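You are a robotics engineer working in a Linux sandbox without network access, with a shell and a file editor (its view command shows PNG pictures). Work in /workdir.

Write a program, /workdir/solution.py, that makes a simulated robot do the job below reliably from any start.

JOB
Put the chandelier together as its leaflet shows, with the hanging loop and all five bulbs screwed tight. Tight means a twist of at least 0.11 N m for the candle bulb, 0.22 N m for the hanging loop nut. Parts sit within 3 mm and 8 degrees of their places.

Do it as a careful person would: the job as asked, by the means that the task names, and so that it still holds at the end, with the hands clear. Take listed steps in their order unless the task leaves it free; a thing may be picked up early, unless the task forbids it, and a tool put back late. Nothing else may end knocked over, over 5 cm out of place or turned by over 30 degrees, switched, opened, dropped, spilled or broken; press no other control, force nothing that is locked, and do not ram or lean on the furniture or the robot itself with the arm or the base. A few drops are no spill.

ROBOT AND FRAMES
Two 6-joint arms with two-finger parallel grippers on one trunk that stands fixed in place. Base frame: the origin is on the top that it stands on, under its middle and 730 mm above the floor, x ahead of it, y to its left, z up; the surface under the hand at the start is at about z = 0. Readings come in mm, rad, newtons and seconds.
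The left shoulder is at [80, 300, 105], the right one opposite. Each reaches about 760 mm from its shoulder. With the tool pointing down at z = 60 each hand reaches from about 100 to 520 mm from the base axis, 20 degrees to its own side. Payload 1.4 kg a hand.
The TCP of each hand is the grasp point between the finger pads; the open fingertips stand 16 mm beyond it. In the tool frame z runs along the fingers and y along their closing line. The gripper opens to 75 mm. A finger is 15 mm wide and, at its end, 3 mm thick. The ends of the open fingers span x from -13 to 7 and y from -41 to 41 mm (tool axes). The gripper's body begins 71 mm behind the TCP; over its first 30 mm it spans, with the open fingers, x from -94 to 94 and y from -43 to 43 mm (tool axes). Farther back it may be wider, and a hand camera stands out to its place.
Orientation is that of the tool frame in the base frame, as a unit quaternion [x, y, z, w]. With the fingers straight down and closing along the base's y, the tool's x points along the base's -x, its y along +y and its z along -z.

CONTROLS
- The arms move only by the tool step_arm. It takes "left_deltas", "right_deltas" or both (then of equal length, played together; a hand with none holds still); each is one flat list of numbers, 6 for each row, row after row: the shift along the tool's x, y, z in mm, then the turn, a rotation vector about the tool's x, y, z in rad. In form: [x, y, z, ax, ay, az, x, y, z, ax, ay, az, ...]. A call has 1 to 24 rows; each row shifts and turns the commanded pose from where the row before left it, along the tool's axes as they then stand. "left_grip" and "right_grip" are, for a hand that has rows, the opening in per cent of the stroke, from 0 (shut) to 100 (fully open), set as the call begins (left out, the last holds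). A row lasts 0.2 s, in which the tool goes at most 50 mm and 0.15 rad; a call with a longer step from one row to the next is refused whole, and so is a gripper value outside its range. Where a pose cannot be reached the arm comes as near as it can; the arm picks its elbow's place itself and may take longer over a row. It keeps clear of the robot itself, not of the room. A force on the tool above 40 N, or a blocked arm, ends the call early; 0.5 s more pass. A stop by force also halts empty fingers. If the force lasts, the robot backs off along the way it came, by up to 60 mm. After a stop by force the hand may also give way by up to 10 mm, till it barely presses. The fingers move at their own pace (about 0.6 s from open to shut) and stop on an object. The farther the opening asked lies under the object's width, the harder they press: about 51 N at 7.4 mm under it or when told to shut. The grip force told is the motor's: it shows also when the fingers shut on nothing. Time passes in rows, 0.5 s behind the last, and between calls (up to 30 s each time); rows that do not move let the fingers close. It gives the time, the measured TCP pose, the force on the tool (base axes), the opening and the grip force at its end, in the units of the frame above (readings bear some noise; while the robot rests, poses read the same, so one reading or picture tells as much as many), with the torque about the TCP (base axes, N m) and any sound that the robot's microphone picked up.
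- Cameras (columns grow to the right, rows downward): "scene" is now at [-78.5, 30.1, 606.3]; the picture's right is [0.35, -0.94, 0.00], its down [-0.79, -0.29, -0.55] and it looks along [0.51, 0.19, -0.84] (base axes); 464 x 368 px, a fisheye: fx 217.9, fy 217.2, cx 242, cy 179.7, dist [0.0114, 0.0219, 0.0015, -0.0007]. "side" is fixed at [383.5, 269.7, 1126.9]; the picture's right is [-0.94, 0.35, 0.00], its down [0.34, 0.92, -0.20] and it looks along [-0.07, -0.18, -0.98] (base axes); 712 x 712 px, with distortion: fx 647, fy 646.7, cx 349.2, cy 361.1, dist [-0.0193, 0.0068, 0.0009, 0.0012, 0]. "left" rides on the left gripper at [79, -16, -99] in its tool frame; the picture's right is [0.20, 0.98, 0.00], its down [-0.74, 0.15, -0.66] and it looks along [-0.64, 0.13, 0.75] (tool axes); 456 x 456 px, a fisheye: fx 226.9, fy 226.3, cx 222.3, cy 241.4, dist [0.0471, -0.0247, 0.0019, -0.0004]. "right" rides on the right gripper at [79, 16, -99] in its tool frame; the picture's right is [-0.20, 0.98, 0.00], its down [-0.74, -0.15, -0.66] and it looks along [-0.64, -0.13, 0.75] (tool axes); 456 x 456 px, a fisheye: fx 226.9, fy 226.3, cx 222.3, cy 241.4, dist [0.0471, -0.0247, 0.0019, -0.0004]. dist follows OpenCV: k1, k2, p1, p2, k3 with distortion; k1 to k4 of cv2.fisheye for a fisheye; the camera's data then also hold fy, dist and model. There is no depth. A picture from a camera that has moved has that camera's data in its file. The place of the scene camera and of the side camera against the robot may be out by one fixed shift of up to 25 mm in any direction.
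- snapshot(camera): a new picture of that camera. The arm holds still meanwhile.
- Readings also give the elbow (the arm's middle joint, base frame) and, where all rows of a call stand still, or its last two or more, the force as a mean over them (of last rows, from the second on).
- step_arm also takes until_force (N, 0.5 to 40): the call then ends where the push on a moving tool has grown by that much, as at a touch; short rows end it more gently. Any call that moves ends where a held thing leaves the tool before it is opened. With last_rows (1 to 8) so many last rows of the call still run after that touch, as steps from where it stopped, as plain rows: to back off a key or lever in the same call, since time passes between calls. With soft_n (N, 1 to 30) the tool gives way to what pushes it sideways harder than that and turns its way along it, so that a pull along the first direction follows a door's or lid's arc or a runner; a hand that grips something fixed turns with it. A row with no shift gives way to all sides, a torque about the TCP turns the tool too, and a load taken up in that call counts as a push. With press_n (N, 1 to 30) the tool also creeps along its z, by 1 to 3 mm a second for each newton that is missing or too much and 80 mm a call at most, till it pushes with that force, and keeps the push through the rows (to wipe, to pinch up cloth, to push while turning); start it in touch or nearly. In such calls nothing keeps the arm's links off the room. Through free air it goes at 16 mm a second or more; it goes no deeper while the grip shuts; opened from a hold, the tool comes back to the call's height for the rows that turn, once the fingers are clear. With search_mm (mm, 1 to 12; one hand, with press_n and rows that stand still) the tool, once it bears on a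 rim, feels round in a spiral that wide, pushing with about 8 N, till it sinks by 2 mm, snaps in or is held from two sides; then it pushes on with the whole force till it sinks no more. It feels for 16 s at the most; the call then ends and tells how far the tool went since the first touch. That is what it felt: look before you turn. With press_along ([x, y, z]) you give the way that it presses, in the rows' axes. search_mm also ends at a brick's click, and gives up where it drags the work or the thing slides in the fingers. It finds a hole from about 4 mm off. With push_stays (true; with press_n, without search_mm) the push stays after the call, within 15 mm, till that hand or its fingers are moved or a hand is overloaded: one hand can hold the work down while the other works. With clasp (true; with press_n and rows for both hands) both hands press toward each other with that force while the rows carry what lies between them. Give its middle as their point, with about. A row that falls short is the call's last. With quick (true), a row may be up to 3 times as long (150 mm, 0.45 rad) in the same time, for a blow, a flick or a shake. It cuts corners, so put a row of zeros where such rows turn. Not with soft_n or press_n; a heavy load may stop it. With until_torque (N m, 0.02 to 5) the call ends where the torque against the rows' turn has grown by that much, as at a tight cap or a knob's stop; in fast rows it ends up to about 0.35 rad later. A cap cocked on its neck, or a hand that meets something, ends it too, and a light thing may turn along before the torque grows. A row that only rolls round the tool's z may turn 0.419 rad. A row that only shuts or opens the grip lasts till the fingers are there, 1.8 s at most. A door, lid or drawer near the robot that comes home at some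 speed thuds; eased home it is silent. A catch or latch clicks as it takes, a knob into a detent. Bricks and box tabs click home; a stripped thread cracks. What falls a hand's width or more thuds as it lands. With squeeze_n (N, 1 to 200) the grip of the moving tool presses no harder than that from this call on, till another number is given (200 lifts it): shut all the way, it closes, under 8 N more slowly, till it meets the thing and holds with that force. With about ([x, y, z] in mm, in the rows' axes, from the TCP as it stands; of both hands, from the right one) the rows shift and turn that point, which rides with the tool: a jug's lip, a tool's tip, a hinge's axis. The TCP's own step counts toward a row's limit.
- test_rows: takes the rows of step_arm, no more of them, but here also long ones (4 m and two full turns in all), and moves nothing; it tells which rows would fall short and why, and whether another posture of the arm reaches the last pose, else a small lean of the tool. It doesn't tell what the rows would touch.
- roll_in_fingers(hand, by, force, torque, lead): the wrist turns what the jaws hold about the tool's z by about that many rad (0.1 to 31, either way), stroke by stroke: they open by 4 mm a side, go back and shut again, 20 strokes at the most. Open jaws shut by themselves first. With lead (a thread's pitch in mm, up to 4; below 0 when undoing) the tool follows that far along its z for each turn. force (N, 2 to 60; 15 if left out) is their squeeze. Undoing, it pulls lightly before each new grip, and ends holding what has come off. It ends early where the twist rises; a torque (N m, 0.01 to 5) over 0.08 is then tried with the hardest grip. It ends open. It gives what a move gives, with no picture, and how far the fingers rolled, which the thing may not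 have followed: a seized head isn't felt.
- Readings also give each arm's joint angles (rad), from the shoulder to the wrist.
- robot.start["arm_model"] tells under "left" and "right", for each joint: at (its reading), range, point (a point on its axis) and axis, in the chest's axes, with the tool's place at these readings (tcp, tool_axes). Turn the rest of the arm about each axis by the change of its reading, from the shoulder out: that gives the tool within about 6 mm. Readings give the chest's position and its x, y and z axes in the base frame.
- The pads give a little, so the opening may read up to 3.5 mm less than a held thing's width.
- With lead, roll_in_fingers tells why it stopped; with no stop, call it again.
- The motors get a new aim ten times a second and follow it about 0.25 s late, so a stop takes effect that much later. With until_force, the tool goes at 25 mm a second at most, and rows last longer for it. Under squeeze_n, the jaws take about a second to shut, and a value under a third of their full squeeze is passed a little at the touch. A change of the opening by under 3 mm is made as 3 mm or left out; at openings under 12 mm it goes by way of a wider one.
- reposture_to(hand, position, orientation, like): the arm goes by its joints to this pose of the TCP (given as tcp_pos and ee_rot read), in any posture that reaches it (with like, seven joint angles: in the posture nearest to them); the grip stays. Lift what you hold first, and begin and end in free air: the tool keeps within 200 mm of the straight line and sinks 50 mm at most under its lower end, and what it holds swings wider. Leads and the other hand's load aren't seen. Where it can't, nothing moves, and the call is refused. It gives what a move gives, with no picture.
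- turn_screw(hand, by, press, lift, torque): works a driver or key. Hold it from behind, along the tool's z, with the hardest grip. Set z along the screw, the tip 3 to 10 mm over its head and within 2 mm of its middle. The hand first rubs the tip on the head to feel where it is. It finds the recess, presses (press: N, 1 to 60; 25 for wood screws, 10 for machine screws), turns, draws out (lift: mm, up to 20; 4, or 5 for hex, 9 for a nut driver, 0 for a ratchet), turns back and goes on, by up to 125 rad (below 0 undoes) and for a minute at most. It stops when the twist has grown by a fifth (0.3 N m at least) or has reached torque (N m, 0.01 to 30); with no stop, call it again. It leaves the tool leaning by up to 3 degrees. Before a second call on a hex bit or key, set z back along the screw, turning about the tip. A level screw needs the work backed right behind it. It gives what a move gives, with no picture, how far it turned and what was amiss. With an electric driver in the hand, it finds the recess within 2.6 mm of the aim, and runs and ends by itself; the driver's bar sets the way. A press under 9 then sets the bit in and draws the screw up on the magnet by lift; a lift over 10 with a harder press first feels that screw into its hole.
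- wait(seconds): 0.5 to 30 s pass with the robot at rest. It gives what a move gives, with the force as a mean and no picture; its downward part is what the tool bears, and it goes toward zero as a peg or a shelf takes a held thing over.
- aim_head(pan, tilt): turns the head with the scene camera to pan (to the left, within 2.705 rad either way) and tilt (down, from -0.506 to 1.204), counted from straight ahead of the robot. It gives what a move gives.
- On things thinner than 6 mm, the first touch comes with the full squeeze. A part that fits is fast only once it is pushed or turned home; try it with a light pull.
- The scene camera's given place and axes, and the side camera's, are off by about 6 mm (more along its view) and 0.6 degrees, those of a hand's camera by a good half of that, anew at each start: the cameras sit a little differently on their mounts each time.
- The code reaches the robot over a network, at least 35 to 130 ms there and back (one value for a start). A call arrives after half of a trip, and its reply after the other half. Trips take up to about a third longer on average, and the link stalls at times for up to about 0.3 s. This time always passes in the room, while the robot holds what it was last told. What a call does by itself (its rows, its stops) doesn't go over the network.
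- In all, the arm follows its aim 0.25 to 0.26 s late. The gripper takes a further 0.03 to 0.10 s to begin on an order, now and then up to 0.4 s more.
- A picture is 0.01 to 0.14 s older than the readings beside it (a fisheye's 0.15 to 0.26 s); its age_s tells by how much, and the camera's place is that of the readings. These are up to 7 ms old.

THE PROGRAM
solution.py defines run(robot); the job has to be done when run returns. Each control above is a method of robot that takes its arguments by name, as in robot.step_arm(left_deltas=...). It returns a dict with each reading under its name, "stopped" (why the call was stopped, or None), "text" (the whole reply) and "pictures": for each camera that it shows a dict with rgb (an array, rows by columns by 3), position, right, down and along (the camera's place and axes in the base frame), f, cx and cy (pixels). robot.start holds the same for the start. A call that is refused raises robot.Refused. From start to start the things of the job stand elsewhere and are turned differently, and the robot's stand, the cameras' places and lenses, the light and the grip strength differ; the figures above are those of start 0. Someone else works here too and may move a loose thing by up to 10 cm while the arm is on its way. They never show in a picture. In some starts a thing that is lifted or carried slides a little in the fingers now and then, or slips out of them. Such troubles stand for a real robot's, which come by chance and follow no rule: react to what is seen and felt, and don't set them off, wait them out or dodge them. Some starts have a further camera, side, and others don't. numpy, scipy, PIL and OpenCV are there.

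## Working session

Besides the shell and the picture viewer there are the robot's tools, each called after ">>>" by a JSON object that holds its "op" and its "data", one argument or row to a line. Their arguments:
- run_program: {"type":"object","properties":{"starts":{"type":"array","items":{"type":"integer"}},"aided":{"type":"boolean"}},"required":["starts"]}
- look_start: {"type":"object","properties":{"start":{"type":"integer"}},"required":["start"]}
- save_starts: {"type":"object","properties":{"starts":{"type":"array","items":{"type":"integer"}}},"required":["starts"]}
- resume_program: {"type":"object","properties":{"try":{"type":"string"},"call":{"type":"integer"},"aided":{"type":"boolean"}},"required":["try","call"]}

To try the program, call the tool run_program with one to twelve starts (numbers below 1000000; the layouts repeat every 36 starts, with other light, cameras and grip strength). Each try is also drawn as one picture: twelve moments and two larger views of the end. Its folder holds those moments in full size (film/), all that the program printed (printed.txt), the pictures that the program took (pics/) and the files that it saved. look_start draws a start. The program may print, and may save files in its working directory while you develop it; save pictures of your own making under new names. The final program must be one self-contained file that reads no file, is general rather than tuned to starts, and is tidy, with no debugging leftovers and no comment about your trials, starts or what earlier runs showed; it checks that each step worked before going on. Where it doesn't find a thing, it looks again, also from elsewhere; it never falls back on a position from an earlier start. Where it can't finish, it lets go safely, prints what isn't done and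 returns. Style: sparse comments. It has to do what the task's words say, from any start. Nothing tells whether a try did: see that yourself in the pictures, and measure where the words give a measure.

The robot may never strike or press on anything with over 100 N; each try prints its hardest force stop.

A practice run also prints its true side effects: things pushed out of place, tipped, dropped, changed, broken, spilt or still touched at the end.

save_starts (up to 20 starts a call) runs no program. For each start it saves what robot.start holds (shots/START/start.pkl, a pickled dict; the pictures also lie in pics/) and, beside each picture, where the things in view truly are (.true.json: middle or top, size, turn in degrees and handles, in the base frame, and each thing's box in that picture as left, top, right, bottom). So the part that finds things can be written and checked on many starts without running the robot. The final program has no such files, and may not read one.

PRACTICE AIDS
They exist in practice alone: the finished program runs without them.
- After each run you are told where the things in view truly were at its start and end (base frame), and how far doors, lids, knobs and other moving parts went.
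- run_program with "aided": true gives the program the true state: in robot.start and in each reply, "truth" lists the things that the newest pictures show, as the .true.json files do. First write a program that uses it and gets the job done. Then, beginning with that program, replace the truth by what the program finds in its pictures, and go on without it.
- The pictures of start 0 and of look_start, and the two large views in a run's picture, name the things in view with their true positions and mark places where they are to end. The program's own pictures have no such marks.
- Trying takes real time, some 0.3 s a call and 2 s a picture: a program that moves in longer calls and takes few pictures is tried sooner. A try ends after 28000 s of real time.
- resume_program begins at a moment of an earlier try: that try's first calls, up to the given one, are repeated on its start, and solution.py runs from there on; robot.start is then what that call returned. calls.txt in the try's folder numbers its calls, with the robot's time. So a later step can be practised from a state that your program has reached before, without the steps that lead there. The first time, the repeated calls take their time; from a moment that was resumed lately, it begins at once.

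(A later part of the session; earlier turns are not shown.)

View /workdir/view/a.png

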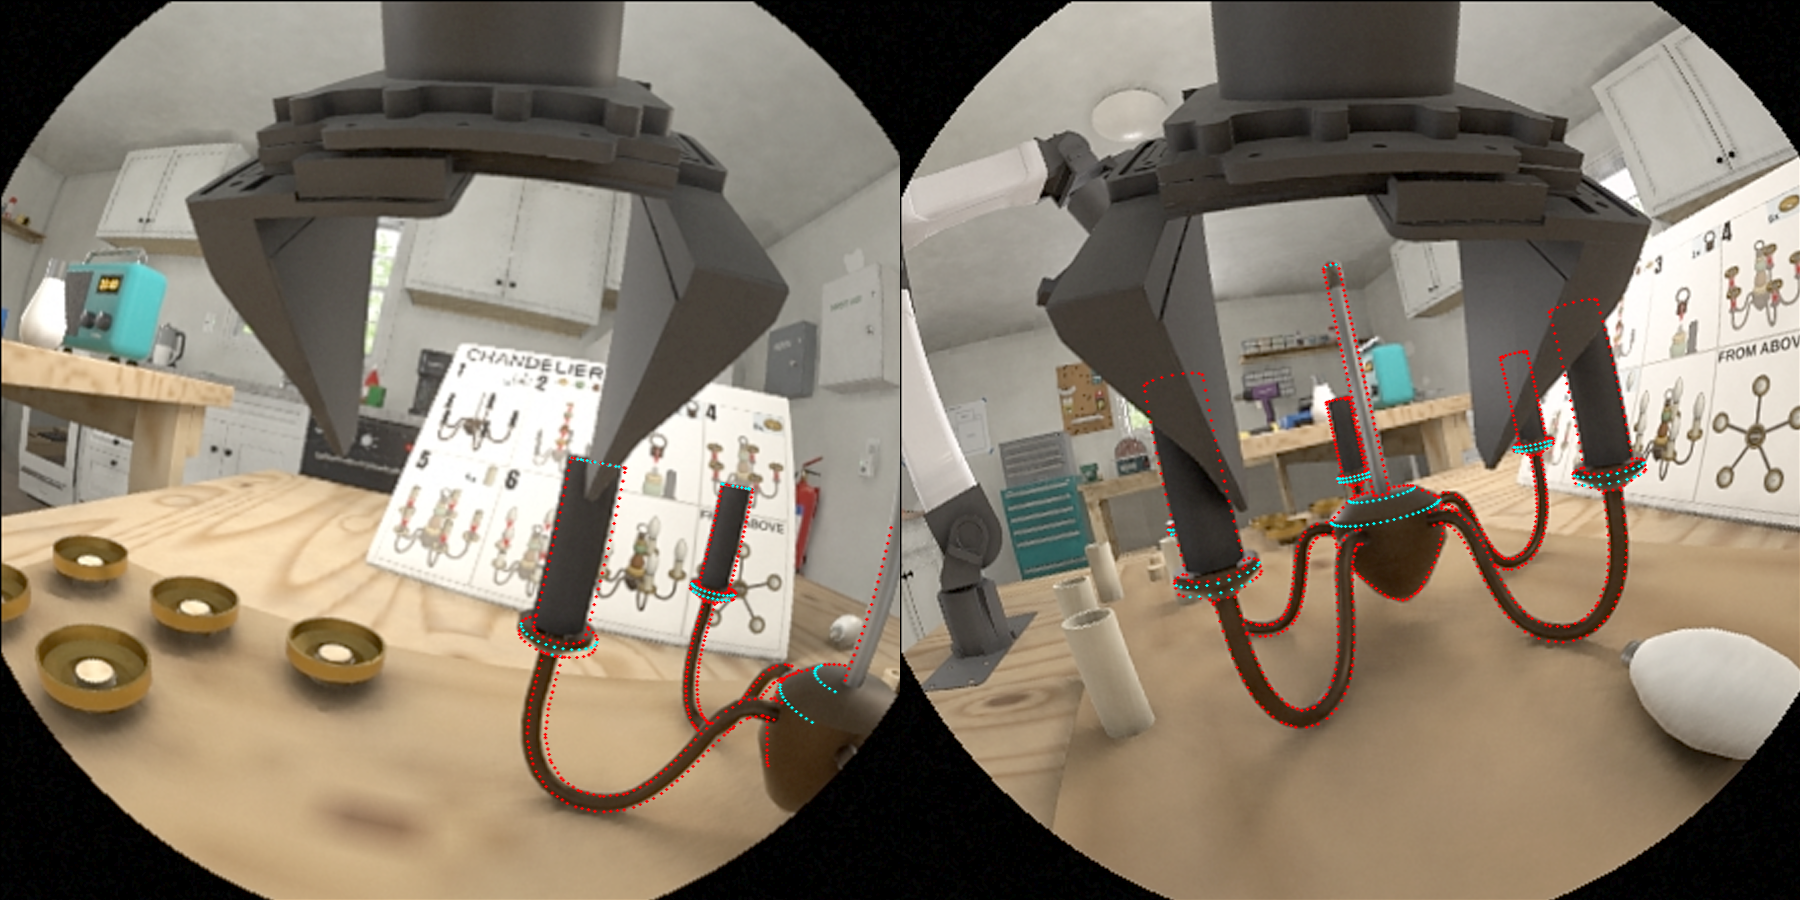

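```bash
cd /workdir; ls -la . src dev; wc -l src/*.py dev/*.py
```

```text
.:
total 44
drwxr-xr-x  9 agent agent 4096 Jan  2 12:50 .
drwxr-xr-x 22 root  root  4096 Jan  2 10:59 ..
drwxr-xr-x  3 agent agent 4096 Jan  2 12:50 dev
drwxr-xr-x  2 agent agent 4096 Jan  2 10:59 pics
drwxr-xr-x  8 agent agent 4096 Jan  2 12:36 runs
drwxr-xr-x 42 agent agent 4096 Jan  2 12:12 shots
-rw-r--r--  1 agent agent 2225 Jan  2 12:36 solution.py
drwxr-xr-x  2 agent agent 4096 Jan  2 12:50 src
drwxr-xr-x  3 agent agent 4096 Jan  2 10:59 start0
drwxr-xr-x  2 agent agent 4096 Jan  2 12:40 view

dev:
total 76
drwxr-xr-x 3 agent agent  4096 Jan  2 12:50 .
drwxr-xr-x 9 agent agent  4096 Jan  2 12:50 ..
drwxr-xr-x 2 agent agent  4096 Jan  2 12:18 __pycache__
-rw-r--r-- 1 agent agent 21953 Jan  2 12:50 _all.py
-rw-r--r-- 1 agent agent  4980 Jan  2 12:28 ba.py
-rw-r--r-- 1 agent agent  1063 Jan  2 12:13 cam.py
-rw-r--r-- 1 agent agent  2369 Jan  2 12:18 ex.py
-rw-r--r-- 1 agent agent  2528 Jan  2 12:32 fiterr.py
-rw-r--r-- 1 agent agent  2156 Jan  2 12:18 kin.py
-rw-r--r-- 1 agent agent  1140 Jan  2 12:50 sol.py
-rw-r--r-- 1 agent agent   373 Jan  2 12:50 t1.py
-rw-r--r-- 1 agent agent   808 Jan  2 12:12 truth.py
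-rw-r--r-- 1 agent agent  3223 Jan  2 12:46 util.py

src:
total 40
drwxr-xr-x 2 agent agent 4096 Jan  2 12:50 .
drwxr-xr-x 9 agent agent 4096 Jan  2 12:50 ..
-rw-r--r-- 1 agent agent 4899 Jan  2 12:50 a_geometry.py
-rw-r--r-- 1 agent agent 9454 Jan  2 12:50 b_shapes.py
-rw-r--r-- 1 agent agent 2221 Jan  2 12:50 c_parts.py
-rw-r--r-- 1 agent agent 5379 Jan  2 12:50 d_vision.py
  160 src/a_geometry.py
  209 src/b_shapes.py
   35 src/c_parts.py
  113 src/d_vision.py
  517 dev/_all.py
   76 dev/ba.py
   20 dev/cam.py
   45 dev/ex.py
   44 dev/fiterr.py
   42 dev/kin.py
   17 dev/sol.py
    7 dev/t1.py
   13 dev/truth.py
   51 dev/util.py
 1349 total
```

```bash
cd /workdir; cat src/a_geometry.py src/b_shapes.py
```

```text
"""Assembles the chandelier with two soft arms, guided by the hand cameras.

Known shapes are fitted to edges in the pictures. This calibrates the arms, finds the
parts, and lines a held part up with its seat. Lengths are mm and angles rad.
"""
import itertools

import cv2
import numpy as np
from scipy.spatial import ConvexHull
from scipy.spatial.transform import Rotation

cv2.setNumThreads(1)

# ---------------------------------------------------------------- geometry

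UP = np.array([0.0, 0.0, 1.0])
EYE = np.eye(4)
norm = np.linalg.norm


def unit(v):
    v = np.asarray(v, float)
    return v / (norm(v, axis=-1, keepdims=True) + 1e-12)


def wrap(angle):
    return (angle + np.pi) % (2 * np.pi) - np.pi


def turn(axis, angle):
    """Rotation about coordinate axis 0, 1 or 2, as a pose; angle may be an array."""
    angle = np.asarray(angle, float)
    T = np.tile(EYE, angle.shape + (1, 1))
    i, j = (axis + 1) % 3, (axis + 2) % 3
    T[..., i, i] = T[..., j, j] = np.cos(angle)
    T[..., j, i] = np.sin(angle)
    T[..., i, j] = -T[..., j, i]
    return T


def shift(x, y=None, z=None):
    p = np.asarray(x, float) if y is None else np.stack(np.broadcast_arrays(x, y, z), -1)
    T = np.tile(EYE, p.shape[:-1] + (1, 1))
    T[..., :3, 3] = p
    return T


def inverse(T):
    out = np.zeros_like(T)
    out[..., :3, :3] = np.swapaxes(T[..., :3, :3], -1, -2)
    out[..., :3, 3] = -np.einsum("...ji,...j->...i", T[..., :3, :3], T[..., :3, 3])
    out[..., 3, 3] = 1
    return out


def apply(T, points):
    return np.asarray(points, float) @ T[:3, :3].T + T[:3, 3]


def twist(x):
    """The pose with shift x[:3] and rotation vector x[3:]."""
    T = shift(x[:3])
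    T[:3, :3] = cv2.Rodrigues(np.array(x[3:6], float))[0]
    return T


def untwist(T):
    return np.r_[T[:3, 3], Rotation.from_matrix(T[:3, :3]).as_rotvec()]


def nudged(T, x):
    """T shifted by x[:3] and turned about its own origin by x[3:], both in outer axes."""
    out = twist(np.r_[0, 0, 0, x[3:6]]) @ T
    out[:3, 3] = T[:3, 3] + x[:3]
    return out


def offset(A, B):
    """The x for which nudged(A, x) is B."""
    return np.r_[B[:3, 3] - A[:3, 3], Rotation.from_matrix(B[:3, :3] @ A[:3, :3].T).as_rotvec()]


def along(point, axis):
    """A pose at point with its z along axis and its x level."""
    z = unit(axis)
    x = np.cross(UP, z)
    x = unit(x) if norm(x) > 1e-6 else np.array([1.0, 0, 0])
    T = shift(point)
    T[:3, :3] = np.stack([x, np.cross(z, x), z], 1)
    return T


def angle_between(a, b):
    return np.arccos(np.clip(np.sum(unit(a) * unit(b), -1), -1, 1))


# ---------------------------------------------------------------- kinematics

SIDES = {"left": 1, "right": -1}
LOW = np.array([-2.5, -1.5, -1.5, -3.05, -1.5, -2.02])
HIGH = np.array([2.5, 2.0, 1.4, -0.07, 1.5, 2.02])
LINKS = [(0, 0, 0), (20, 0, 0), (0, 0, 264), (245, 0, 60), (0, 0, -74), (0, 0, 0)]
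AXES = [2, 1, 1, 1, 0, 2]
FLIP = turn(1, np.pi)
FLANGE = shift(-44, 0, -166.25) @ FLIP


def shoulder(side):
    return np.array([60.0, 300.0 * SIDES[side], 105.0])


def link_poses(side, q):
    """The poses of the six links and of the tool; q may hold many postures."""
    q = np.asarray(q, float)
    T, out = shift(shoulder(side)), []
    for i in range(6):
        T = T @ shift(LINKS[i]) @ turn(AXES[i], q[..., i])
        out.append(T)
    return out + [T @ FLANGE]


def forward(side, q):
    return link_poses(side, q)[-1]


def jacobian(side, q):
    poses = link_poses(side, q)
    axes = np.array([T[:3, a] for T, a in zip(poses, AXES)])
    arms = poses[-1][:3, 3] - np.array([T[:3, 3] for T in poses[:6]])
    return np.vstack([np.cross(axes, arms).T, axes.T])


def solve_joints(side, T):
    """Joint angles for tool poses T, and how far each posture stays inside its limits."""
    W = T @ inverse(FLANGE)
    w = W[..., :3, 3] - shoulder(side)
    q1 = np.arctan2(w[..., 1], w[..., 0])
    M = turn(2, -q1) @ W
    q5 = np.arcsin(np.clip(-M[..., 1, 2], -1, 1))
    pitch = np.arctan2(M[..., 0, 2], M[..., 2, 2])
    q6 = np.arctan2(M[..., 1, 0], M[..., 1, 1])
    x = np.hypot(w[..., 0], w[..., 1]) - 20 + 74 * np.sin(pitch)
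    z = w[..., 2] + 74 * np.cos(pitch)
    fore = np.hypot(245, 60)
    c = (x * x + z * z - 264 ** 2 - fore ** 2) / (2 * 264 * fore)
    bend = np.arccos(np.clip(c, -1, 1))
    q2 = np.arctan2(x, z) - np.arctan2(fore * np.sin(bend), 264 + fore * np.cos(bend))
    q3 = bend - np.arctan2(245, 60)
    q = np.stack([q1, q2, q3, pitch - q2 - q3, q5, q6], -1)
    room = np.minimum(q - LOW, HIGH - q).min(-1)
    room = np.minimum(room, np.minimum(bend - 0.3, (np.hypot(w[..., 0], w[..., 1]) - 40) / 200))
    return q, room


def tool_pose(point, heading, tilt, roll=0.0):
    """The tool at point, leaning by tilt from straight down so as to point toward heading."""
    return shift(point) @ turn(2, heading) @ turn(1, -np.asarray(tilt)) @ turn(2, roll) @ FLIP


# ---------------------------------------------------------------- shapes
# distance() is the signed distance of points. outline() gives, for an eye, points on the
# shape's edges, their outward directions across the line of sight, whether each is an inner
# crease, and the finish that lies inside it.


class Field:
    """Tabulated distance to a line in a plane, negative inside if the line is closed."""
    CELL, RIM = 0.5, 12

    def __init__(self, line, closed):
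        self.low = line.min(0) - self.RIM
        self.size = np.ceil((np.ptp(line, axis=0) + 2 * self.RIM) / self.CELL)
        grid = np.stack(np.meshgrid(*[np.arange(n + 1) for n in self.size], indexing="ij"), -1)
        grid = grid * self.CELL + self.low
        ends = np.roll(line, -1, 0)
        d = np.full(grid.shape[:2], 1e9)
        inside = np.zeros(d.shape, bool)
        for a, b in zip(line, ends if closed else ends[:-1]):
            if a[0] or b[0] or not closed:
                t = np.clip((grid - a) @ (b - a) / ((b - a) @ (b - a)), 0, 1)
                d = np.minimum(d, norm(grid - a - t[..., None] * (b - a), axis=-1))
            if closed and a[1] != b[1]:
                cross = a[0] + (grid[..., 1] - a[1]) * (b[0] - a[0]) / (b[1] - a[1])
                inside ^= ((a[1] > grid[..., 1]) != (b[1] > grid[..., 1])) & (grid[..., 0] < cross)
        self.table = np.where(inside, -d, d).astype(np.float32)

    def __call__(self, u, v):
        u, v = (u - self.low[0]) / self.CELL, (v - self.low[1]) / self.CELL
        i, j = np.clip(u, 0, self.size[0]), np.clip(v, 0, self.size[1])
        d = self.table[(i + 0.5).astype(int), (j + 0.5).astype(int)]
        return d + self.CELL * np.hypot(u - i, v - j)


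def spread(lengths, step):
    """Evenly spaced samples on pieces of these lengths: the piece and the fraction of each."""
    counts = np.maximum(np.round(lengths / step), 1).astype(int)
    piece = np.repeat(np.arange(len(counts)), counts)
    first = np.cumsum(counts) - counts
    return piece, (np.arange(len(piece)) - first[piece] + 0.5) / counts[piece]


def joined(outlines):
    return tuple(np.concatenate(x) for x in zip(*outlines))


class Lathe:
    """A turned shape. Its profile of (radius, height) runs anticlockwise."""

    def __init__(self, profile, finish):
        self.line = np.array(profile, float)
        self.finish = finish
        self.steps = np.roll(self.line, -1, 0) - self.line
        self.normals = unit(self.steps[:, ::-1] * [1, -1])
        self.field = Field(self.line, True)
        self.centre = UP * (self.line[:, 1].min() + self.line[:, 1].max()) / 2
        self.radius = norm(self.line - self.centre[1:], axis=1).max()

    def distance(self, p):
        return self.field(np.hypot(p[..., 0], p[..., 1]), p[..., 2])

    def outline(self, eye, step):
        def spun(rz, phi):
            return np.stack([rz[:, 0] * np.cos(phi), rz[:, 0] * np.sin(phi), rz[:, 1]], 1)

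        k, t = spread(norm(self.steps, axis=1), step)
        rz, n = self.line[k] + t[:, None] * self.steps[k], self.normals[k]
        c = (n[:, 0] * rz[:, 0] + n[:, 1] * (rz[:, 1] - eye[2])) / (n[:, 0] * norm(eye[:2]) + 1e-9)
        ok = (abs(c) < 1) & (rz[:, 0] > 0)
        half = np.arccos(c[ok])
        phi = np.arctan2(eye[1], eye[0]) + np.r_[half, -half]
        flank, flank_n = spun(np.tile(rz[ok], (2, 1)), phi), spun(np.tile(n[ok], (2, 1)), phi)

        k, t = spread(2 * np.pi * self.line[:, 0], step)
        phi = 2 * np.pi * t
        before, after = self.normals[k - 1], self.normals[k]
        rim, n1, n2 = spun(self.line[k], phi), spun(before, phi), spun(after, phi)
        front1, front2 = ((eye - rim) * n1).sum(1) > 0, ((eye - rim) * n2).sum(1) > 0
        convex = before[:, 0] * after[:, 1] > before[:, 1] * after[:, 0]
        crease = front1 & front2 & ((before * after).sum(1) < 0.8)
        ok = ((front1 != front2) & convex | crease) & (self.line[k, 0] > 0)
        rim_n = unit(np.cross(np.stack([-np.sin(phi), np.cos(phi), 0 * phi], 1), eye - rim))
        rim_n *= np.where((rim_n * (n1 + n2)).sum(1) < 0, -1, 1)[:, None]
        points = np.r_[flank, rim[ok]]
        return (points, np.r_[flank_n, rim_n[ok]], np.r_[np.zeros(len(flank), bool), crease[ok]],
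                np.full(len(points), self.finish))


class Tube:
    """A round bar bent along a line of (x, z)."""

    def __init__(self, line, thick, finish):
        self.line, self.thick, self.finish = np.array(line, float), thick, finish
        self.field = Field(self.line, False)
        self.points = np.insert(self.line, 1, 0, axis=1)
        self.centre = self.points.mean(0)
        self.radius = norm(self.points - self.centre, axis=1).max() + thick

    def distance(self, p):
        return np.hypot(self.field(p[..., 0], p[..., 2]), p[..., 1]) - self.thick

    def outline(self, eye, step):
        steps = np.diff(self.points, axis=0)
        k, t = spread(norm(steps, axis=1), step)
        mid = self.points[k] + t[:, None] * steps[k]
        n = np.cross(unit(steps[k]), unit(eye - mid))
        ok = norm(n, axis=1) > 0.4
        mid, n = np.tile(mid[ok], (2, 1)), np.r_[unit(n[ok]), -unit(n[ok])]
        return mid + self.thick * n, n, np.zeros(len(n), bool), np.full(len(n), self.finish)


class Block:
    """The convex hull of some corners."""

    def __init__(self, corners, finish):
        self.corners, self.finish = np.array(corners, float), finish
        hull = ConvexHull(self.corners)
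        self.planes = np.unique(hull.equations.round(6), axis=0)
        self.centre = (self.corners.min(0) + self.corners.max(0)) / 2
        self.radius = norm(self.corners - self.centre, axis=1).max()
        edges = [(*np.delete(hull.simplices[f], i), f, g) for f, row in enumerate(hull.neighbors)
                 for i, g in enumerate(row) if f < g]
        a, b, f, g = np.array(edges).T
        real = (hull.equations[f, :3] * hull.equations[g, :3]).sum(1) < 0.99999
        self.edges = (self.corners[a[real]], self.corners[b[real]],
                      hull.equations[f[real], :3], hull.equations[g[real], :3])

    def distance(self, p):
        return (p @ self.planes[:, :3].T + self.planes[:, 3]).max(-1)

    def outline(self, eye, step):
        k, t = spread(norm(self.edges[1] - self.edges[0], axis=1), step)
        a, b, n1, n2 = (x[k] for x in self.edges)
        p = a + t[:, None] * (b - a)
        front1, front2 = ((eye - p) * n1).sum(1) > 0, ((eye - p) * n2).sum(1) > 0
        crease = front1 & front2 & ((n1 * n2).sum(1) < 0.8)
        ok = (front1 != front2) | crease
        n = unit(np.cross(b - a, eye - p))
        n *= np.where((n * (n1 + n2)).sum(1) < 0, -1, 1)[:, None]
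        return p[ok], n[ok], crease[ok], np.full(ok.sum(), self.finish)


def box(low, high, finish):
    return Block(list(itertools.product(*zip(low, high))), finish)


class Group:
    """Shapes at poses, repeated evenly round the z axis if copies is over 1."""

    def __init__(self, members, copies=1):
        self.members = [(s, T, inverse(T)) for s, T in members]
        self.copies = copies
        self.turns = turn(2, np.arange(copies) * 2 * np.pi / copies)
        centres = np.array([apply(R @ T, s.centre) for R in self.turns for s, T in members])
        radii = np.array([s.radius for _ in self.turns for s, _ in members])[:, None]
        self.centre = ((centres - radii).min(0) + (centres + radii).max(0)) / 2
        self.radius = (norm(centres - self.centre, axis=1) + radii[:, 0]).max()

    def distance(self, p):
        if self.copies > 1:
            r = np.hypot(p[..., 0], p[..., 1])
            phi = wrap(np.arctan2(p[..., 1], p[..., 0]) * self.copies) / self.copies
            p = np.stack([r * np.cos(phi), r * np.sin(phi), p[..., 2]], -1)
        return np.min([s.distance(apply(back, p)) for s, _, back in self.members], 0)

    def outline(self, eye, step):
        out = []
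        for R, (s, T, _) in itertools.product(self.turns, self.members):
            T = R @ T
            p, n, crease, finish = s.outline(apply(inverse(T), eye), step)
            out.append((apply(T, p), n @ T[:3, :3].T, crease, finish))
        return joined(out)


class Thing:
    """A shape at a pose."""

    def __init__(self, shape, pose, kind=None):
        self.shape, self.pose, self.kind = shape, pose, kind

    @property
    def centre(self):
        return apply(self.pose, self.shape.centre)

    @property
    def axis(self):
        return self.pose[:3, 2]

    def distance(self, p):
        return self.shape.distance((p - self.pose[:3, 3]) @ self.pose[:3, :3])

    def hides(self, points, eye, slack=0.4):
        """Which points lie behind this thing as seen from eye."""
        length = norm(eye - points, axis=1)
        ray = (eye - points) / length[:, None]
        rel = self.centre - points
        mid = (rel * ray).sum(1)
        half = np.sqrt(np.maximum(self.shape.radius ** 2 - (rel * rel).sum(1) + mid ** 2, 0))
        first, last = np.maximum(mid - half, 1.5), np.minimum(mid + half, length - 15)
        near = np.flatnonzero((half > 0) & (last > first))
        out = np.zeros(len(points), bool)
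        if len(near):
            t = np.linspace(0, 1, int(min(self.shape.radius / 1.2, 50)) + 4) ** 1.3
            t = first[near, None] + (last - first)[near, None] * t
            p = points[near, None] + t[..., None] * ray[near, None]
            out[near] = (self.distance(p) < np.minimum(t / 40, 1.0) - slack - 0.3).any(1)
        return out
```

```bash
cd /workdir; cat src/c_parts.py src/d_vision.py
```

```text
# ---------------------------------------------------------------- the chandelier and its jig

BRONZE, BLACK, STEEL, BRASS, CREAM, GLASS, WALNUT, GREEN, PINE, PLY, GREY = range(11)
BOARD_TOP = 12.0
ARM_SPAN = 122.0
SOCKET_TOP, FLANGE_TOP, HUB_TOP, STEM_TOP = 140.0, 78.0, 76.0, 206.0

HUB = Lathe([(0, 13), (10, 19), (22, 35), (30, 53), (30, 67), (18, 76), (0, 76)], BRONZE)
STEM = Lathe([(0, 76), (4.3, 76), (4.3, 205), (3.3, 206), (0, 206)], STEEL)
SOCKET = Lathe([(0, 78), (9.5, 78), (9.5, 140), (7.5, 140), (5.5, 138), (5.5, 128), (0, 128)], BLACK)
COLLAR = Lathe([(0, 70), (4, 70), (14, 75), (14, 78), (0, 78)], BRONZE)
BOW = Tube([(29, 61), (37, 63), (44, 61), (50, 55), (55, 44), (60, 30), (66, 17), (74, 8), (84, 3.7), (95, 4), (105, 9),
            (113, 18), (119, 31), (121.5, 46), (122, 60), (122, 70)], 3.5, BRONZE)
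FRAME = Group([(HUB, EYE), (STEM, EYE),
               (Group([(SOCKET, shift(ARM_SPAN, 0, 0)), (COLLAR, shift(ARM_SPAN, 0, 0)), (BOW, EYE)], 5), EYE)])

NUT = Lathe([(4.2, 0), (12, 0), (12, 18), (0, 18), (0, 14), (4.2, 14)], BRONZE)
RING = Lathe([(15.8 + 2.6 * np.cos(a), 2.6 * np.sin(a)) for a in np.arange(10) * np.pi / 5], BRONZE)
RING_HEIGHT = 35.0
SHAPES = {
    "foot": Lathe([(5.2, 0), (27, 0), (27, 7), (18, 12), (8, 16), (5.2, 16)], BRASS),
    "vase": Lathe([(6, 0), (14, 0), (22, 13), (20.5, 24), (12, 50), (6, 50)], WALNUT),
    "ball": Lathe([(5.5, 0)] + [(19 * np.cos(a), 17 + 19 * np.sin(a)) for a in np.linspace(-1.108, 1.108, 11)]
                  + [(5.5, 34)], GREEN),
    "neck": Lathe([(5.2, 0), (16, 0), (16, 7), (8, 15), (5.2, 15)], BRASS),
    "loop": Group([(NUT, EYE), (RING, shift(0, 0, RING_HEIGHT) @ turn(0, np.pi / 2))]),
    "cup": Lathe([(10.5, 0), (14, 0), (26, 5), (26, 14), (24.5, 14), (24.5, 7), (14, 2), (10.5, 2)], BRASS),
    "sleeve": Lathe([(10.4, 0), (12.2, 0), (12.2, 56), (10.4, 56)], CREAM),
    "bulb": Group([(Lathe([(0, 0), (3.5, 0), (5, 1.5), (5, 10), (0, 10)], STEEL), EYE),
                   (Lathe([(0, 10), (7.5, 10), (10.5, 15), (14, 24), (16.5, 34), (17.5, 44), (16.7, 54), (14, 64),
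                           (10, 74), (5.5, 83), (2, 89), (0, 89)], GLASS), EYE)]),
}
HOLDER = Lathe([(6.5, 0), (13, 0), (13, 16), (6.5, 16)], PINE)


# ---------------------------------------------------------------- pictures and edges


class View:
    """A fisheye picture and the pose of its camera (x right, y down, z ahead)."""

    def __init__(self, picture, pose=None):
        self.rgb = np.ascontiguousarray(picture["rgb"])
        self.focal = np.array([picture["f"], picture.get("fy", picture["f"])])
        self.middle = np.array([picture["cx"], picture["cy"]])
        self.bend = np.r_[1, picture.get("dist", [0] * 4)[:4]][::-1]
        u, _, v = np.linalg.svd(np.stack([picture[k] for k in ("right", "down", "along")], 1))
        self.told = shift(picture["position"])
        self.told[:3, :3] = u @ v
        self.pose = self.told if pose is None else pose
        self.blockers = []

    @property
    def eye(self):
        return self.pose[:3, 3]

    def project(self, points):
        p = (points - self.eye) @ self.pose[:3, :3]
        r = np.hypot(p[..., 0], p[..., 1]) + 1e-9
        theta = np.minimum(np.arctan2(r, p[..., 2]), 1.6)
        return self.middle + self.focal * p[..., :2] * (theta * np.polyval(self.bend, theta ** 2) / r)[..., None]

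    def rays(self, pixels):
        p = (np.asarray(pixels, float) - self.middle) / self.focal
        r = norm(p, axis=-1)
        theta = r
        for _ in range(8):
            theta = r / np.polyval(self.bend, theta ** 2)
        local = np.concatenate([unit(p) * np.sin(theta)[..., None], np.cos(theta)[..., None]], -1)
        return local @ self.pose[:3, :3].T

    def shows(self, pixels, margin=4):
        size = np.array(self.rgb.shape[1::-1])
        return ((pixels > margin) & (pixels < size - 1 - margin)).all(-1) & (
            norm(pixels - self.middle, axis=-1) < LENS_RADIUS - margin)

    def sample(self, pixels):
        flat = pixels.reshape(len(pixels), -1, 2).astype(np.float32)
        out = cv2.remap(self.rgb.astype(np.float32), flat, None, cv2.INTER_LINEAR, borderMode=cv2.BORDER_REPLICATE)
        return out.reshape(pixels.shape[:-1] + (3,))


LENS_RADIUS = 238


def outline_in(view, thing, others=(), spacing=3.0):
    """The visible edges of thing in view, in world axes."""
    eye = view.eye
    step = max(spacing * norm(thing.centre - eye) / view.focal[0], 0.8)
    p, n, crease, finish = thing.shape.outline(apply(inverse(thing.pose), eye), step)
    p, n = apply(thing.pose, p), n @ thing.pose[:3, :3].T
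    keep = np.flatnonzero(view.shows(view.project(p)))
    for other in (thing, *view.blockers, *(o for o in others if o is not thing)):
        if len(keep):
            keep = keep[~other.hides(p[keep], eye, 0.4 if other is thing else -0.5)]
    return p[keep], n[keep], crease[keep], finish[keep]


class Edges:
    """Edge strength across a thing's predicted outline, at offsets of up to reach pixels."""

    def __init__(self, view, thing, reach, others=(), spacing=3.0):
        self.view, self.thing = view, thing
        self.points, self.normals, self.crease, self.finish = outline_in(view, thing, others, spacing)
        self.scale = norm(self.points - view.eye, axis=1) / view.focal[0]
        self.offsets = np.arange(-reach, reach + 0.1, 0.5)
        self.count = len(self.points)
        if not self.count:
            self.strength = self.places = np.zeros((0, len(self.offsets)))
            return
        base = view.project(self.points)
        across = view.project(self.points + self.normals * self.scale[:, None]) - base
        lengthwise = unit(across[:, ::-1] * [1, -1])
        steps = np.arange(-reach - 2.5, reach + 2.6, 0.5)
        pixels = base[:, None] + steps[:, None] * across[:, None]
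        colour = view.sample(pixels[:, :, None] + np.array([-1, 0, 1])[:, None] * lengthwise[:, None, None]).mean(2)
        slope = colour[:, 6:-2] - colour[:, 2:-6]
        size = norm(slope, axis=-1)
        before, at, after = size[:, :-2], size[:, 1:-1], size[:, 2:]
        peak = (at >= before) & (at > after)
        self.places = self.offsets + np.clip(0.25 * (before - after) / (before - 2 * at + after - 1e-6), -0.3, 0.3)
        inner, outer = colour[:, 1:-9], colour[:, 9:-1]
        contrast = at / (8 + 0.06 * np.maximum(inner, outer).mean(-1))
        self.strength = (peak * contrast ** 2 / (1 + contrast ** 2) * self.plausible(inner, outer)
                         * view.shows(pixels[:, 5:-5], 2))

    def plausible(self, inner, outer):
        return 1.0

    def rates(self, pivot):
        """Pixels of offset for a shift of the thing and a turn of it about pivot."""
        return np.c_[self.normals, np.cross(self.points - pivot, self.normals)] / self.scale[:, None]

    def score(self, moved, blur):
        """Summed strength for each row of predicted offsets."""
        taps = np.exp(-0.5 * ((self.offsets[:, None] - self.offsets) / blur) ** 2).astype(np.float32)
        table = np.pad((self.strength.astype(np.float32)[:, None] * taps).max(-1), ((0, 0), (1, 1)))
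        k = np.clip(np.rint((moved - self.offsets[0]) * 2) + 1, 0, table.shape[1] - 1).astype(int)
        return table[np.arange(self.count), k].sum(-1)

    def match(self, moved, width):
        """For predicted offsets, the misfit of the likeliest edge and its weight."""
        misfit = self.places - moved[:, None]
        weight = self.strength / (1 + (misfit / width) ** 2) ** 2
        pick = np.arange(self.count), weight.argmax(1)
        return misfit[pick], weight[pick]
```

```bash
cd /workdir; cat dev/ex.py dev/util.py dev/sol.py dev/truth.py dev/t1.py; cat solution.py
```

```text
import sys,pickle; sys.path.insert(0,'/workdir/dev')
from kin import *
np.set_printoptions(precision=3,suppress=True,linewidth=170)
class Ex:
    def __init__(s,robot,sync=True):
        s.r=robot; s.log=[]; s.last=robot.start; s.q={}; s.n=0
        for side in SIDE:
            s.q[side]=joints(side,robot.start)
            if sync:
                T=fk(side,s.q[side])
                s.call('reposture_to',hand=side,position=T[:3,3].tolist(),orientation=Rot.from_matrix(T[:3,:3]).as_quat().tolist())
    def call(s,name,**k):
        r=getattr(s.r,name)(**k); s.n+=1
        if 'clock' in r: s.last=r
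        s.log.append(dict(name=name,n=s.n,k=k,r={a:b for a,b in r.items() if a not in('text',)},last={a:b for a,b in s.last.items() if a not in('pictures','text','truth')},cmd={a:b.copy() for a,b in s.q.items()}))
        if r.get('stopped'): print('STOP',name,r['stopped'])
        return r
    def path(s,side,qs,**k):
        rows=[]; ends=[]; q=s.q[side]
        for g in qs:
            n=1
            while True:
                pts=[q+(g-q)*i/n for i in range(n+1)]
                d=[delta(fk(side,a),fk(side,b)) for a,b in zip(pts,pts[1:])]
                if all(np.linalg.norm(x[:3])<k.get('vmax',40) and np.linalg.norm(x[3:])<.14 for x in d): break
                n+=1
            rows+=d; ends+=pts[1:]; q=g
        k.pop('vmax',0)
        for i in range(0,len(rows),24):
            s.q[side]=ends[min(i+23,len(rows)-1)]
            r=s.call('step_arm',**{side+'_deltas':np.concatenate(rows[i:i+24]).tolist()},**k)
        return r
    def go(s,side,T,still=2,**k):
        q=ik(side,T)
        if q is None: print('unreachable',T[:3,3],ik(side,T,False)); return
        return s.path(side,[q]*(1+still),**k)
    def line(s,side,T,step=10,still=2,**k):
        A=fk(side,s.q[side]); d=delta(A,T); n=max(1,int(np.ceil(max(np.linalg.norm(d[:3])/step,np.linalg.norm(d[3:])/.1))))
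        qs=[ik(side,A@pose(Rot.from_rotvec(d[3:]*i/n).as_matrix(),d[:3]*i/n)) for i in range(1,n+1)]
        if any(q is None for q in qs): print('unreachable line'); return
        return s.path(side,qs+[qs[-1]]*still,**k)
    def snap(s,c): return s.call('snapshot',camera=c)['pictures'][c]
    def save(s): pickle.dump(s.log,open('log.pkl','wb'))
def aim(side,p,tilt,roll=0,daz=0):
    return tool(p,np.arctan2(p[1]-300*SIDE[side],p[0]-60)+daz,np.radians(tilt),roll)
import sys; sys.path.insert(0,'/workdir/dev')
from kin import *; from cam import *
np.set_printoptions(precision=3,suppress=True,linewidth=170)
import glob
def rundir(n,start=None): return sorted(glob.glob(f'/workdir/runs/{int(n):03d}_start{"*" if start is None else start}'))[0]
def log(n): return pickle.load(open(rundir(n)+'/log.pkl','rb'))
def montage(ims,cols,name,scale=1,labels=None):
    ims=[cv2.resize(np.ascontiguousarray(i),None,fx=scale,fy=scale,interpolation=cv2.INTER_CUBIC if scale>1 else cv2.INTER_AREA) if scale!=1 else np.array(i) for i in ims]
    h=max(i.shape[0] for i in ims); w=max(i.shape[1] for i in ims)
    M=np.zeros((h*((len(ims)+cols-1)//cols),w*cols,3),np.uint8)
    for k,i in enumerate(ims):
        if labels is not None: cv2.putText(i,str(labels[k]),(3,16),0,.55,(255,255,0),1,cv2.LINE_AA)
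        M[k//cols*h:k//cols*h+i.shape[0],k%cols*w:k%cols*w+i.shape[1]]=i
    cv2.imwrite(f'/workdir/view/{name}.png',M[...,::-1])
def rays(c,uv):
    uv=np.asarray(uv,float); a=(uv[...,0]-c['cx'])/c['f']; b=(uv[...,1]-c['cy'])/c['fy']
    td=np.hypot(a,b)+1e-12; t=td.copy(); k=c['dist']
    for _ in range(6):
        t2=t*t; t=t-(t*(1+t2*(k[0]+t2*(k[1]+t2*(k[2]+t2*k[3]))))-td)/(1+t2*(3*k[0]+t2*(5*k[1]+t2*(7*k[2]+9*t2*k[3]))))
    return np.stack([a/td*np.sin(t),b/td*np.sin(t),np.cos(t)],-1)
def campose(c):
    U,_,V=np.linalg.svd(np.stack([c['right'],c['down'],c['along']],1)); return pose(U@V,c['position'])
def withpose(c,T): return dict(c,position=T[:3,3],right=T[:3,0],down=T[:3,1],along=T[:3,2])
def shots(n):
    out=[]
    for l in log(n):
        if l['name']=='snapshot':
            k=l['k']['camera']; out.append(dict(l['r']['pictures'][k],cam=k,last=l['last'],cmd=l['cmd'],n=l['n']))
    return out
def look(c,p,half=50,n=300,up=(0,0,1)):
    "pinhole view centred on p, spanning +-half mm at p"
    p=np.asarray(p,float); z=p-c['position']; z=z/np.linalg.norm(z); x=np.cross(z,up); x/=np.linalg.norm(x); y=np.cross(z,x)
    g=np.linspace(-half,half,n); uv=project(c,p+g[None,:,None]*x+g[:,None,None]*y).astype(np.float32)
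    return cv2.remap(np.ascontiguousarray(c['rgb']),uv[...,0],uv[...,1],cv2.INTER_CUBIC)
def bright(im,g=.6): return (255*(im/255.)**g).astype(np.uint8)
def tri(cs,uvs):
    A=np.zeros((3,3)); b=np.zeros(3)
    for c,uv in zip(cs,uvs):
        d=campose(c)[:3,:3]@rays(c,uv); M=np.eye(3)-np.outer(d,d); A+=M; b+=M@c['position']
    return np.linalg.solve(A,b)
def plane(c,o,u,v,hu,hv,res=.2,grid=10):
    a=np.arange(hu[0],hu[1],res); b=np.arange(hv[1],hv[0],-res)
    uv=project(c,np.asarray(o,float)+a[None,:,None]*np.asarray(u)+b[:,None,None]*np.asarray(v)).astype(np.float32)
    im=bright(cv2.remap(np.ascontiguousarray(c['rgb']),uv[...,0],uv[...,1],cv2.INTER_CUBIC),.65)
    if grid:
        for x in np.arange(np.ceil(hu[0]/grid)*grid,hu[1],grid):
            for y in np.arange(np.ceil(hv[0]/grid)*grid,hv[1],grid):
                cv2.circle(im,(int(round((x-hu[0])/res)),int(round((hv[1]-y)/res))),2 if x==0 or y==0 else 1,(255,0,0) if x==0 or y==0 else (0,80,255),-1)
    return im
def sideview(c,o,hu,hv,res=.2,grid=10):
    d=np.array(o,float)-c['position']; u=np.cross(d,[0,0,1]); return plane(c,o,u/np.linalg.norm(u),[0,0,1],hu,hv,res,grid)
import glob,pickle,sys,time
exec(compile(''.join(open(f).read() for f in sorted(glob.glob('/workdir/src/*.py'))),'/workdir/dev/_all.py','exec'))
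open('/workdir/dev/_all.py','w').write(''.join(open(f).read() for f in sorted(glob.glob('/workdir/src/*.py'))))
np.set_printoptions(precision=3,suppress=True,linewidth=170)
from util import montage,bright,rundir,log
def draw(view,things,centre=None,half=None,size=450,others=(),gamma=.7,flip=True,spacing=3.0,colours=None):
    if centre is None: c=np.array([228.,228]); half=228
    else:
        c=view.project(np.asarray(centre,float)); half=half/norm(centre-view.eye)*227
    s=size/(2*half); sg=-1 if flip else 1
    M=np.array([[sg*s,0,size/2-sg*s*c[0]],[0,sg*s,size/2-sg*s*c[1]]])
    im=bright(cv2.warpAffine(view.rgb,M,(size,size),flags=cv2.INTER_CUBIC),gamma)
    for k,t in enumerate(things):
        p,n,cr,f=outline_in(view,t,others,spacing)
        for u,x in zip(view.project(p)@M[:,:2].T+M[:,2],cr):
            cv2.circle(im,tuple(np.rint(u*8).astype(int)),8 if size>1.5*2*half else 4,(colours[k] if colours else (0,255,255) if x else (255,0,0)),-1,cv2.LINE_AA,3)
    return im
import json,glob,pickle,sys
def things(n):
    out={}
    for f in sorted(glob.glob(f'/workdir/shots/{n}/pics/*.true.json')):
        for t in json.load(open(f))['things']:
            out[(t['name'],tuple(t['centre']))]=t
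    return [out[k] for k in sorted(out)]
if __name__=='__main__':
    for n in map(int,sys.argv[1:]):
        s=pickle.load(open(f'/workdir/shots/{n}/start.pkl','rb'))
        print('==',n,list(s['pictures']),s['head pan, tilt'], s['pictures']['scene']['position'], s['pictures']['scene']['rgb'].shape, s['pictures']['left']['rgb'].shape, s['left_tcp_pos'])
        for t in things(n):
            print('  ',t['name'],t['centre'],t['size'],'yaw',t['yaw'],'tilt',t['tilt'],t['foot_top_z'],{k:v for k,v in t.items() if k not in('name','centre','size','yaw','tilt','foot_top_z','box')})
from sol import *
S,X,pc=pickle.load(open('/workdir/runs/007_start0/ba.pkl','rb'))
V=[View(s,s['T']) for s in S]
F=Thing(FRAME,shift(385.3,90,12))
t=time.time(); e=Edges(V[21],F,5); print(time.time()-t,e.count)
m=np.max([v.rgb.max(-1) for v in V],0); yy,xx=np.nonzero(m<30); print(np.hypot(xx-222.3,yy-241.4).min())
montage([draw(V[i],[F],size=900) for i in (6,21)],2,'a')
import sys; sys.path.insert(0,'/workdir/dev')
from ex import *
def run(robot):
    e=Ex(robot)
    def see(side,p,t,ro=0,da=0,az=None):
        T=aim(side,p,t,ro,da) if az is None else tool(p,np.radians(az),np.radians(t),ro)
        if e.go(side,T,still=3): e.snap(side)
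    try:
        for side in SIDE:
            e.go(side,aim(side,[300,400*SIDE[side],300],40))
        L,R='left','right'
        see(L,[330,260,290],45); see(L,[380,130,270],50); see(L,[370,130,240],55); see(L,[375,170,220],55)
        see(L,[410,215,190],55); see(L,[410,230,170],55); see(L,[395,255,150],50); see(L,[400,270,110],45,az=0)
        see(L,[420,280,90],35,az=0); see(L,[400,380,80],25,az=0); see(L,[400,380,70],35,az=0); see(L,[440,380,80],0,az=0)
        see(L,[370,330,200],30); see(L,[300,400,300],40)
        see(R,[330,-200,290],45); see(R,[370,50,270],55); see(R,[380,60,245],60); see(R,[330,0,220],55); see(R,[280,-10,190],55); see(R,[300,-30,170],55)
        see(R,[345,-5,150],55,az=72); see(R,[345,-5,120],50,az=72); see(R,[360,-60,150],40,az=54); see(R,[405,-60,190],50); see(R,[405,-60,150],50)
        see(R,[410,-90,80],20,az=0); see(R,[440,-90,80],0,az=0); see(R,[280,-80,100],10,az=0)
        see(R,[200,-80,70],0,az=0);see(R,[180,-80,60],15,az=90); see(R,[200,-160,90],0,az=0); see(R,[200,-190,75],0,az=0); see(R,[190,-170,70],10,az=60); see(R,[200,-200,80],0,az=100)
        see(R,[240,-240,110],0,az=0);see(R,[270,-345,70],0,az=0); see(R,[250,-345,60],20,az=0);see(R,[250,-345,60],30,az=60); see(R,[320,-350,100],0,az=0); see(R,[400,-356,90],20,az=0)
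        see(R,[490,-220,80],20,az=0); see(R,[420,-230,90],0,az=0); see(R,[380,-200,120],0,az=0)
        for g in (100,70,46,30,10,0):
            e.path(R,[e.q[R]]*6,right_grip=g); e.snap(R)
        e.path(R,[e.q[R]]*4,right_grip=100)
        see(R,[280,-250,330],50)
        # the hands look at each other
        see(R,[230,-90,380],70,az=90)
        for p,t,az,ro in [([330,20,400],70,0,0),([330,20,400],50,-20,0),([330,20,400],80,-40,0),([280,20,400],80,-90,0),([330,20,400],80,0,1.57),([330,20,400],80,0,-1.57),([300,20,330],40,0,0),([330,60,400],80,30,0)]:
            see(L,p,t,ro,az=az); e.snap(R)
        e.snap('side'); e.snap('scene')
    finally: e.save()
```

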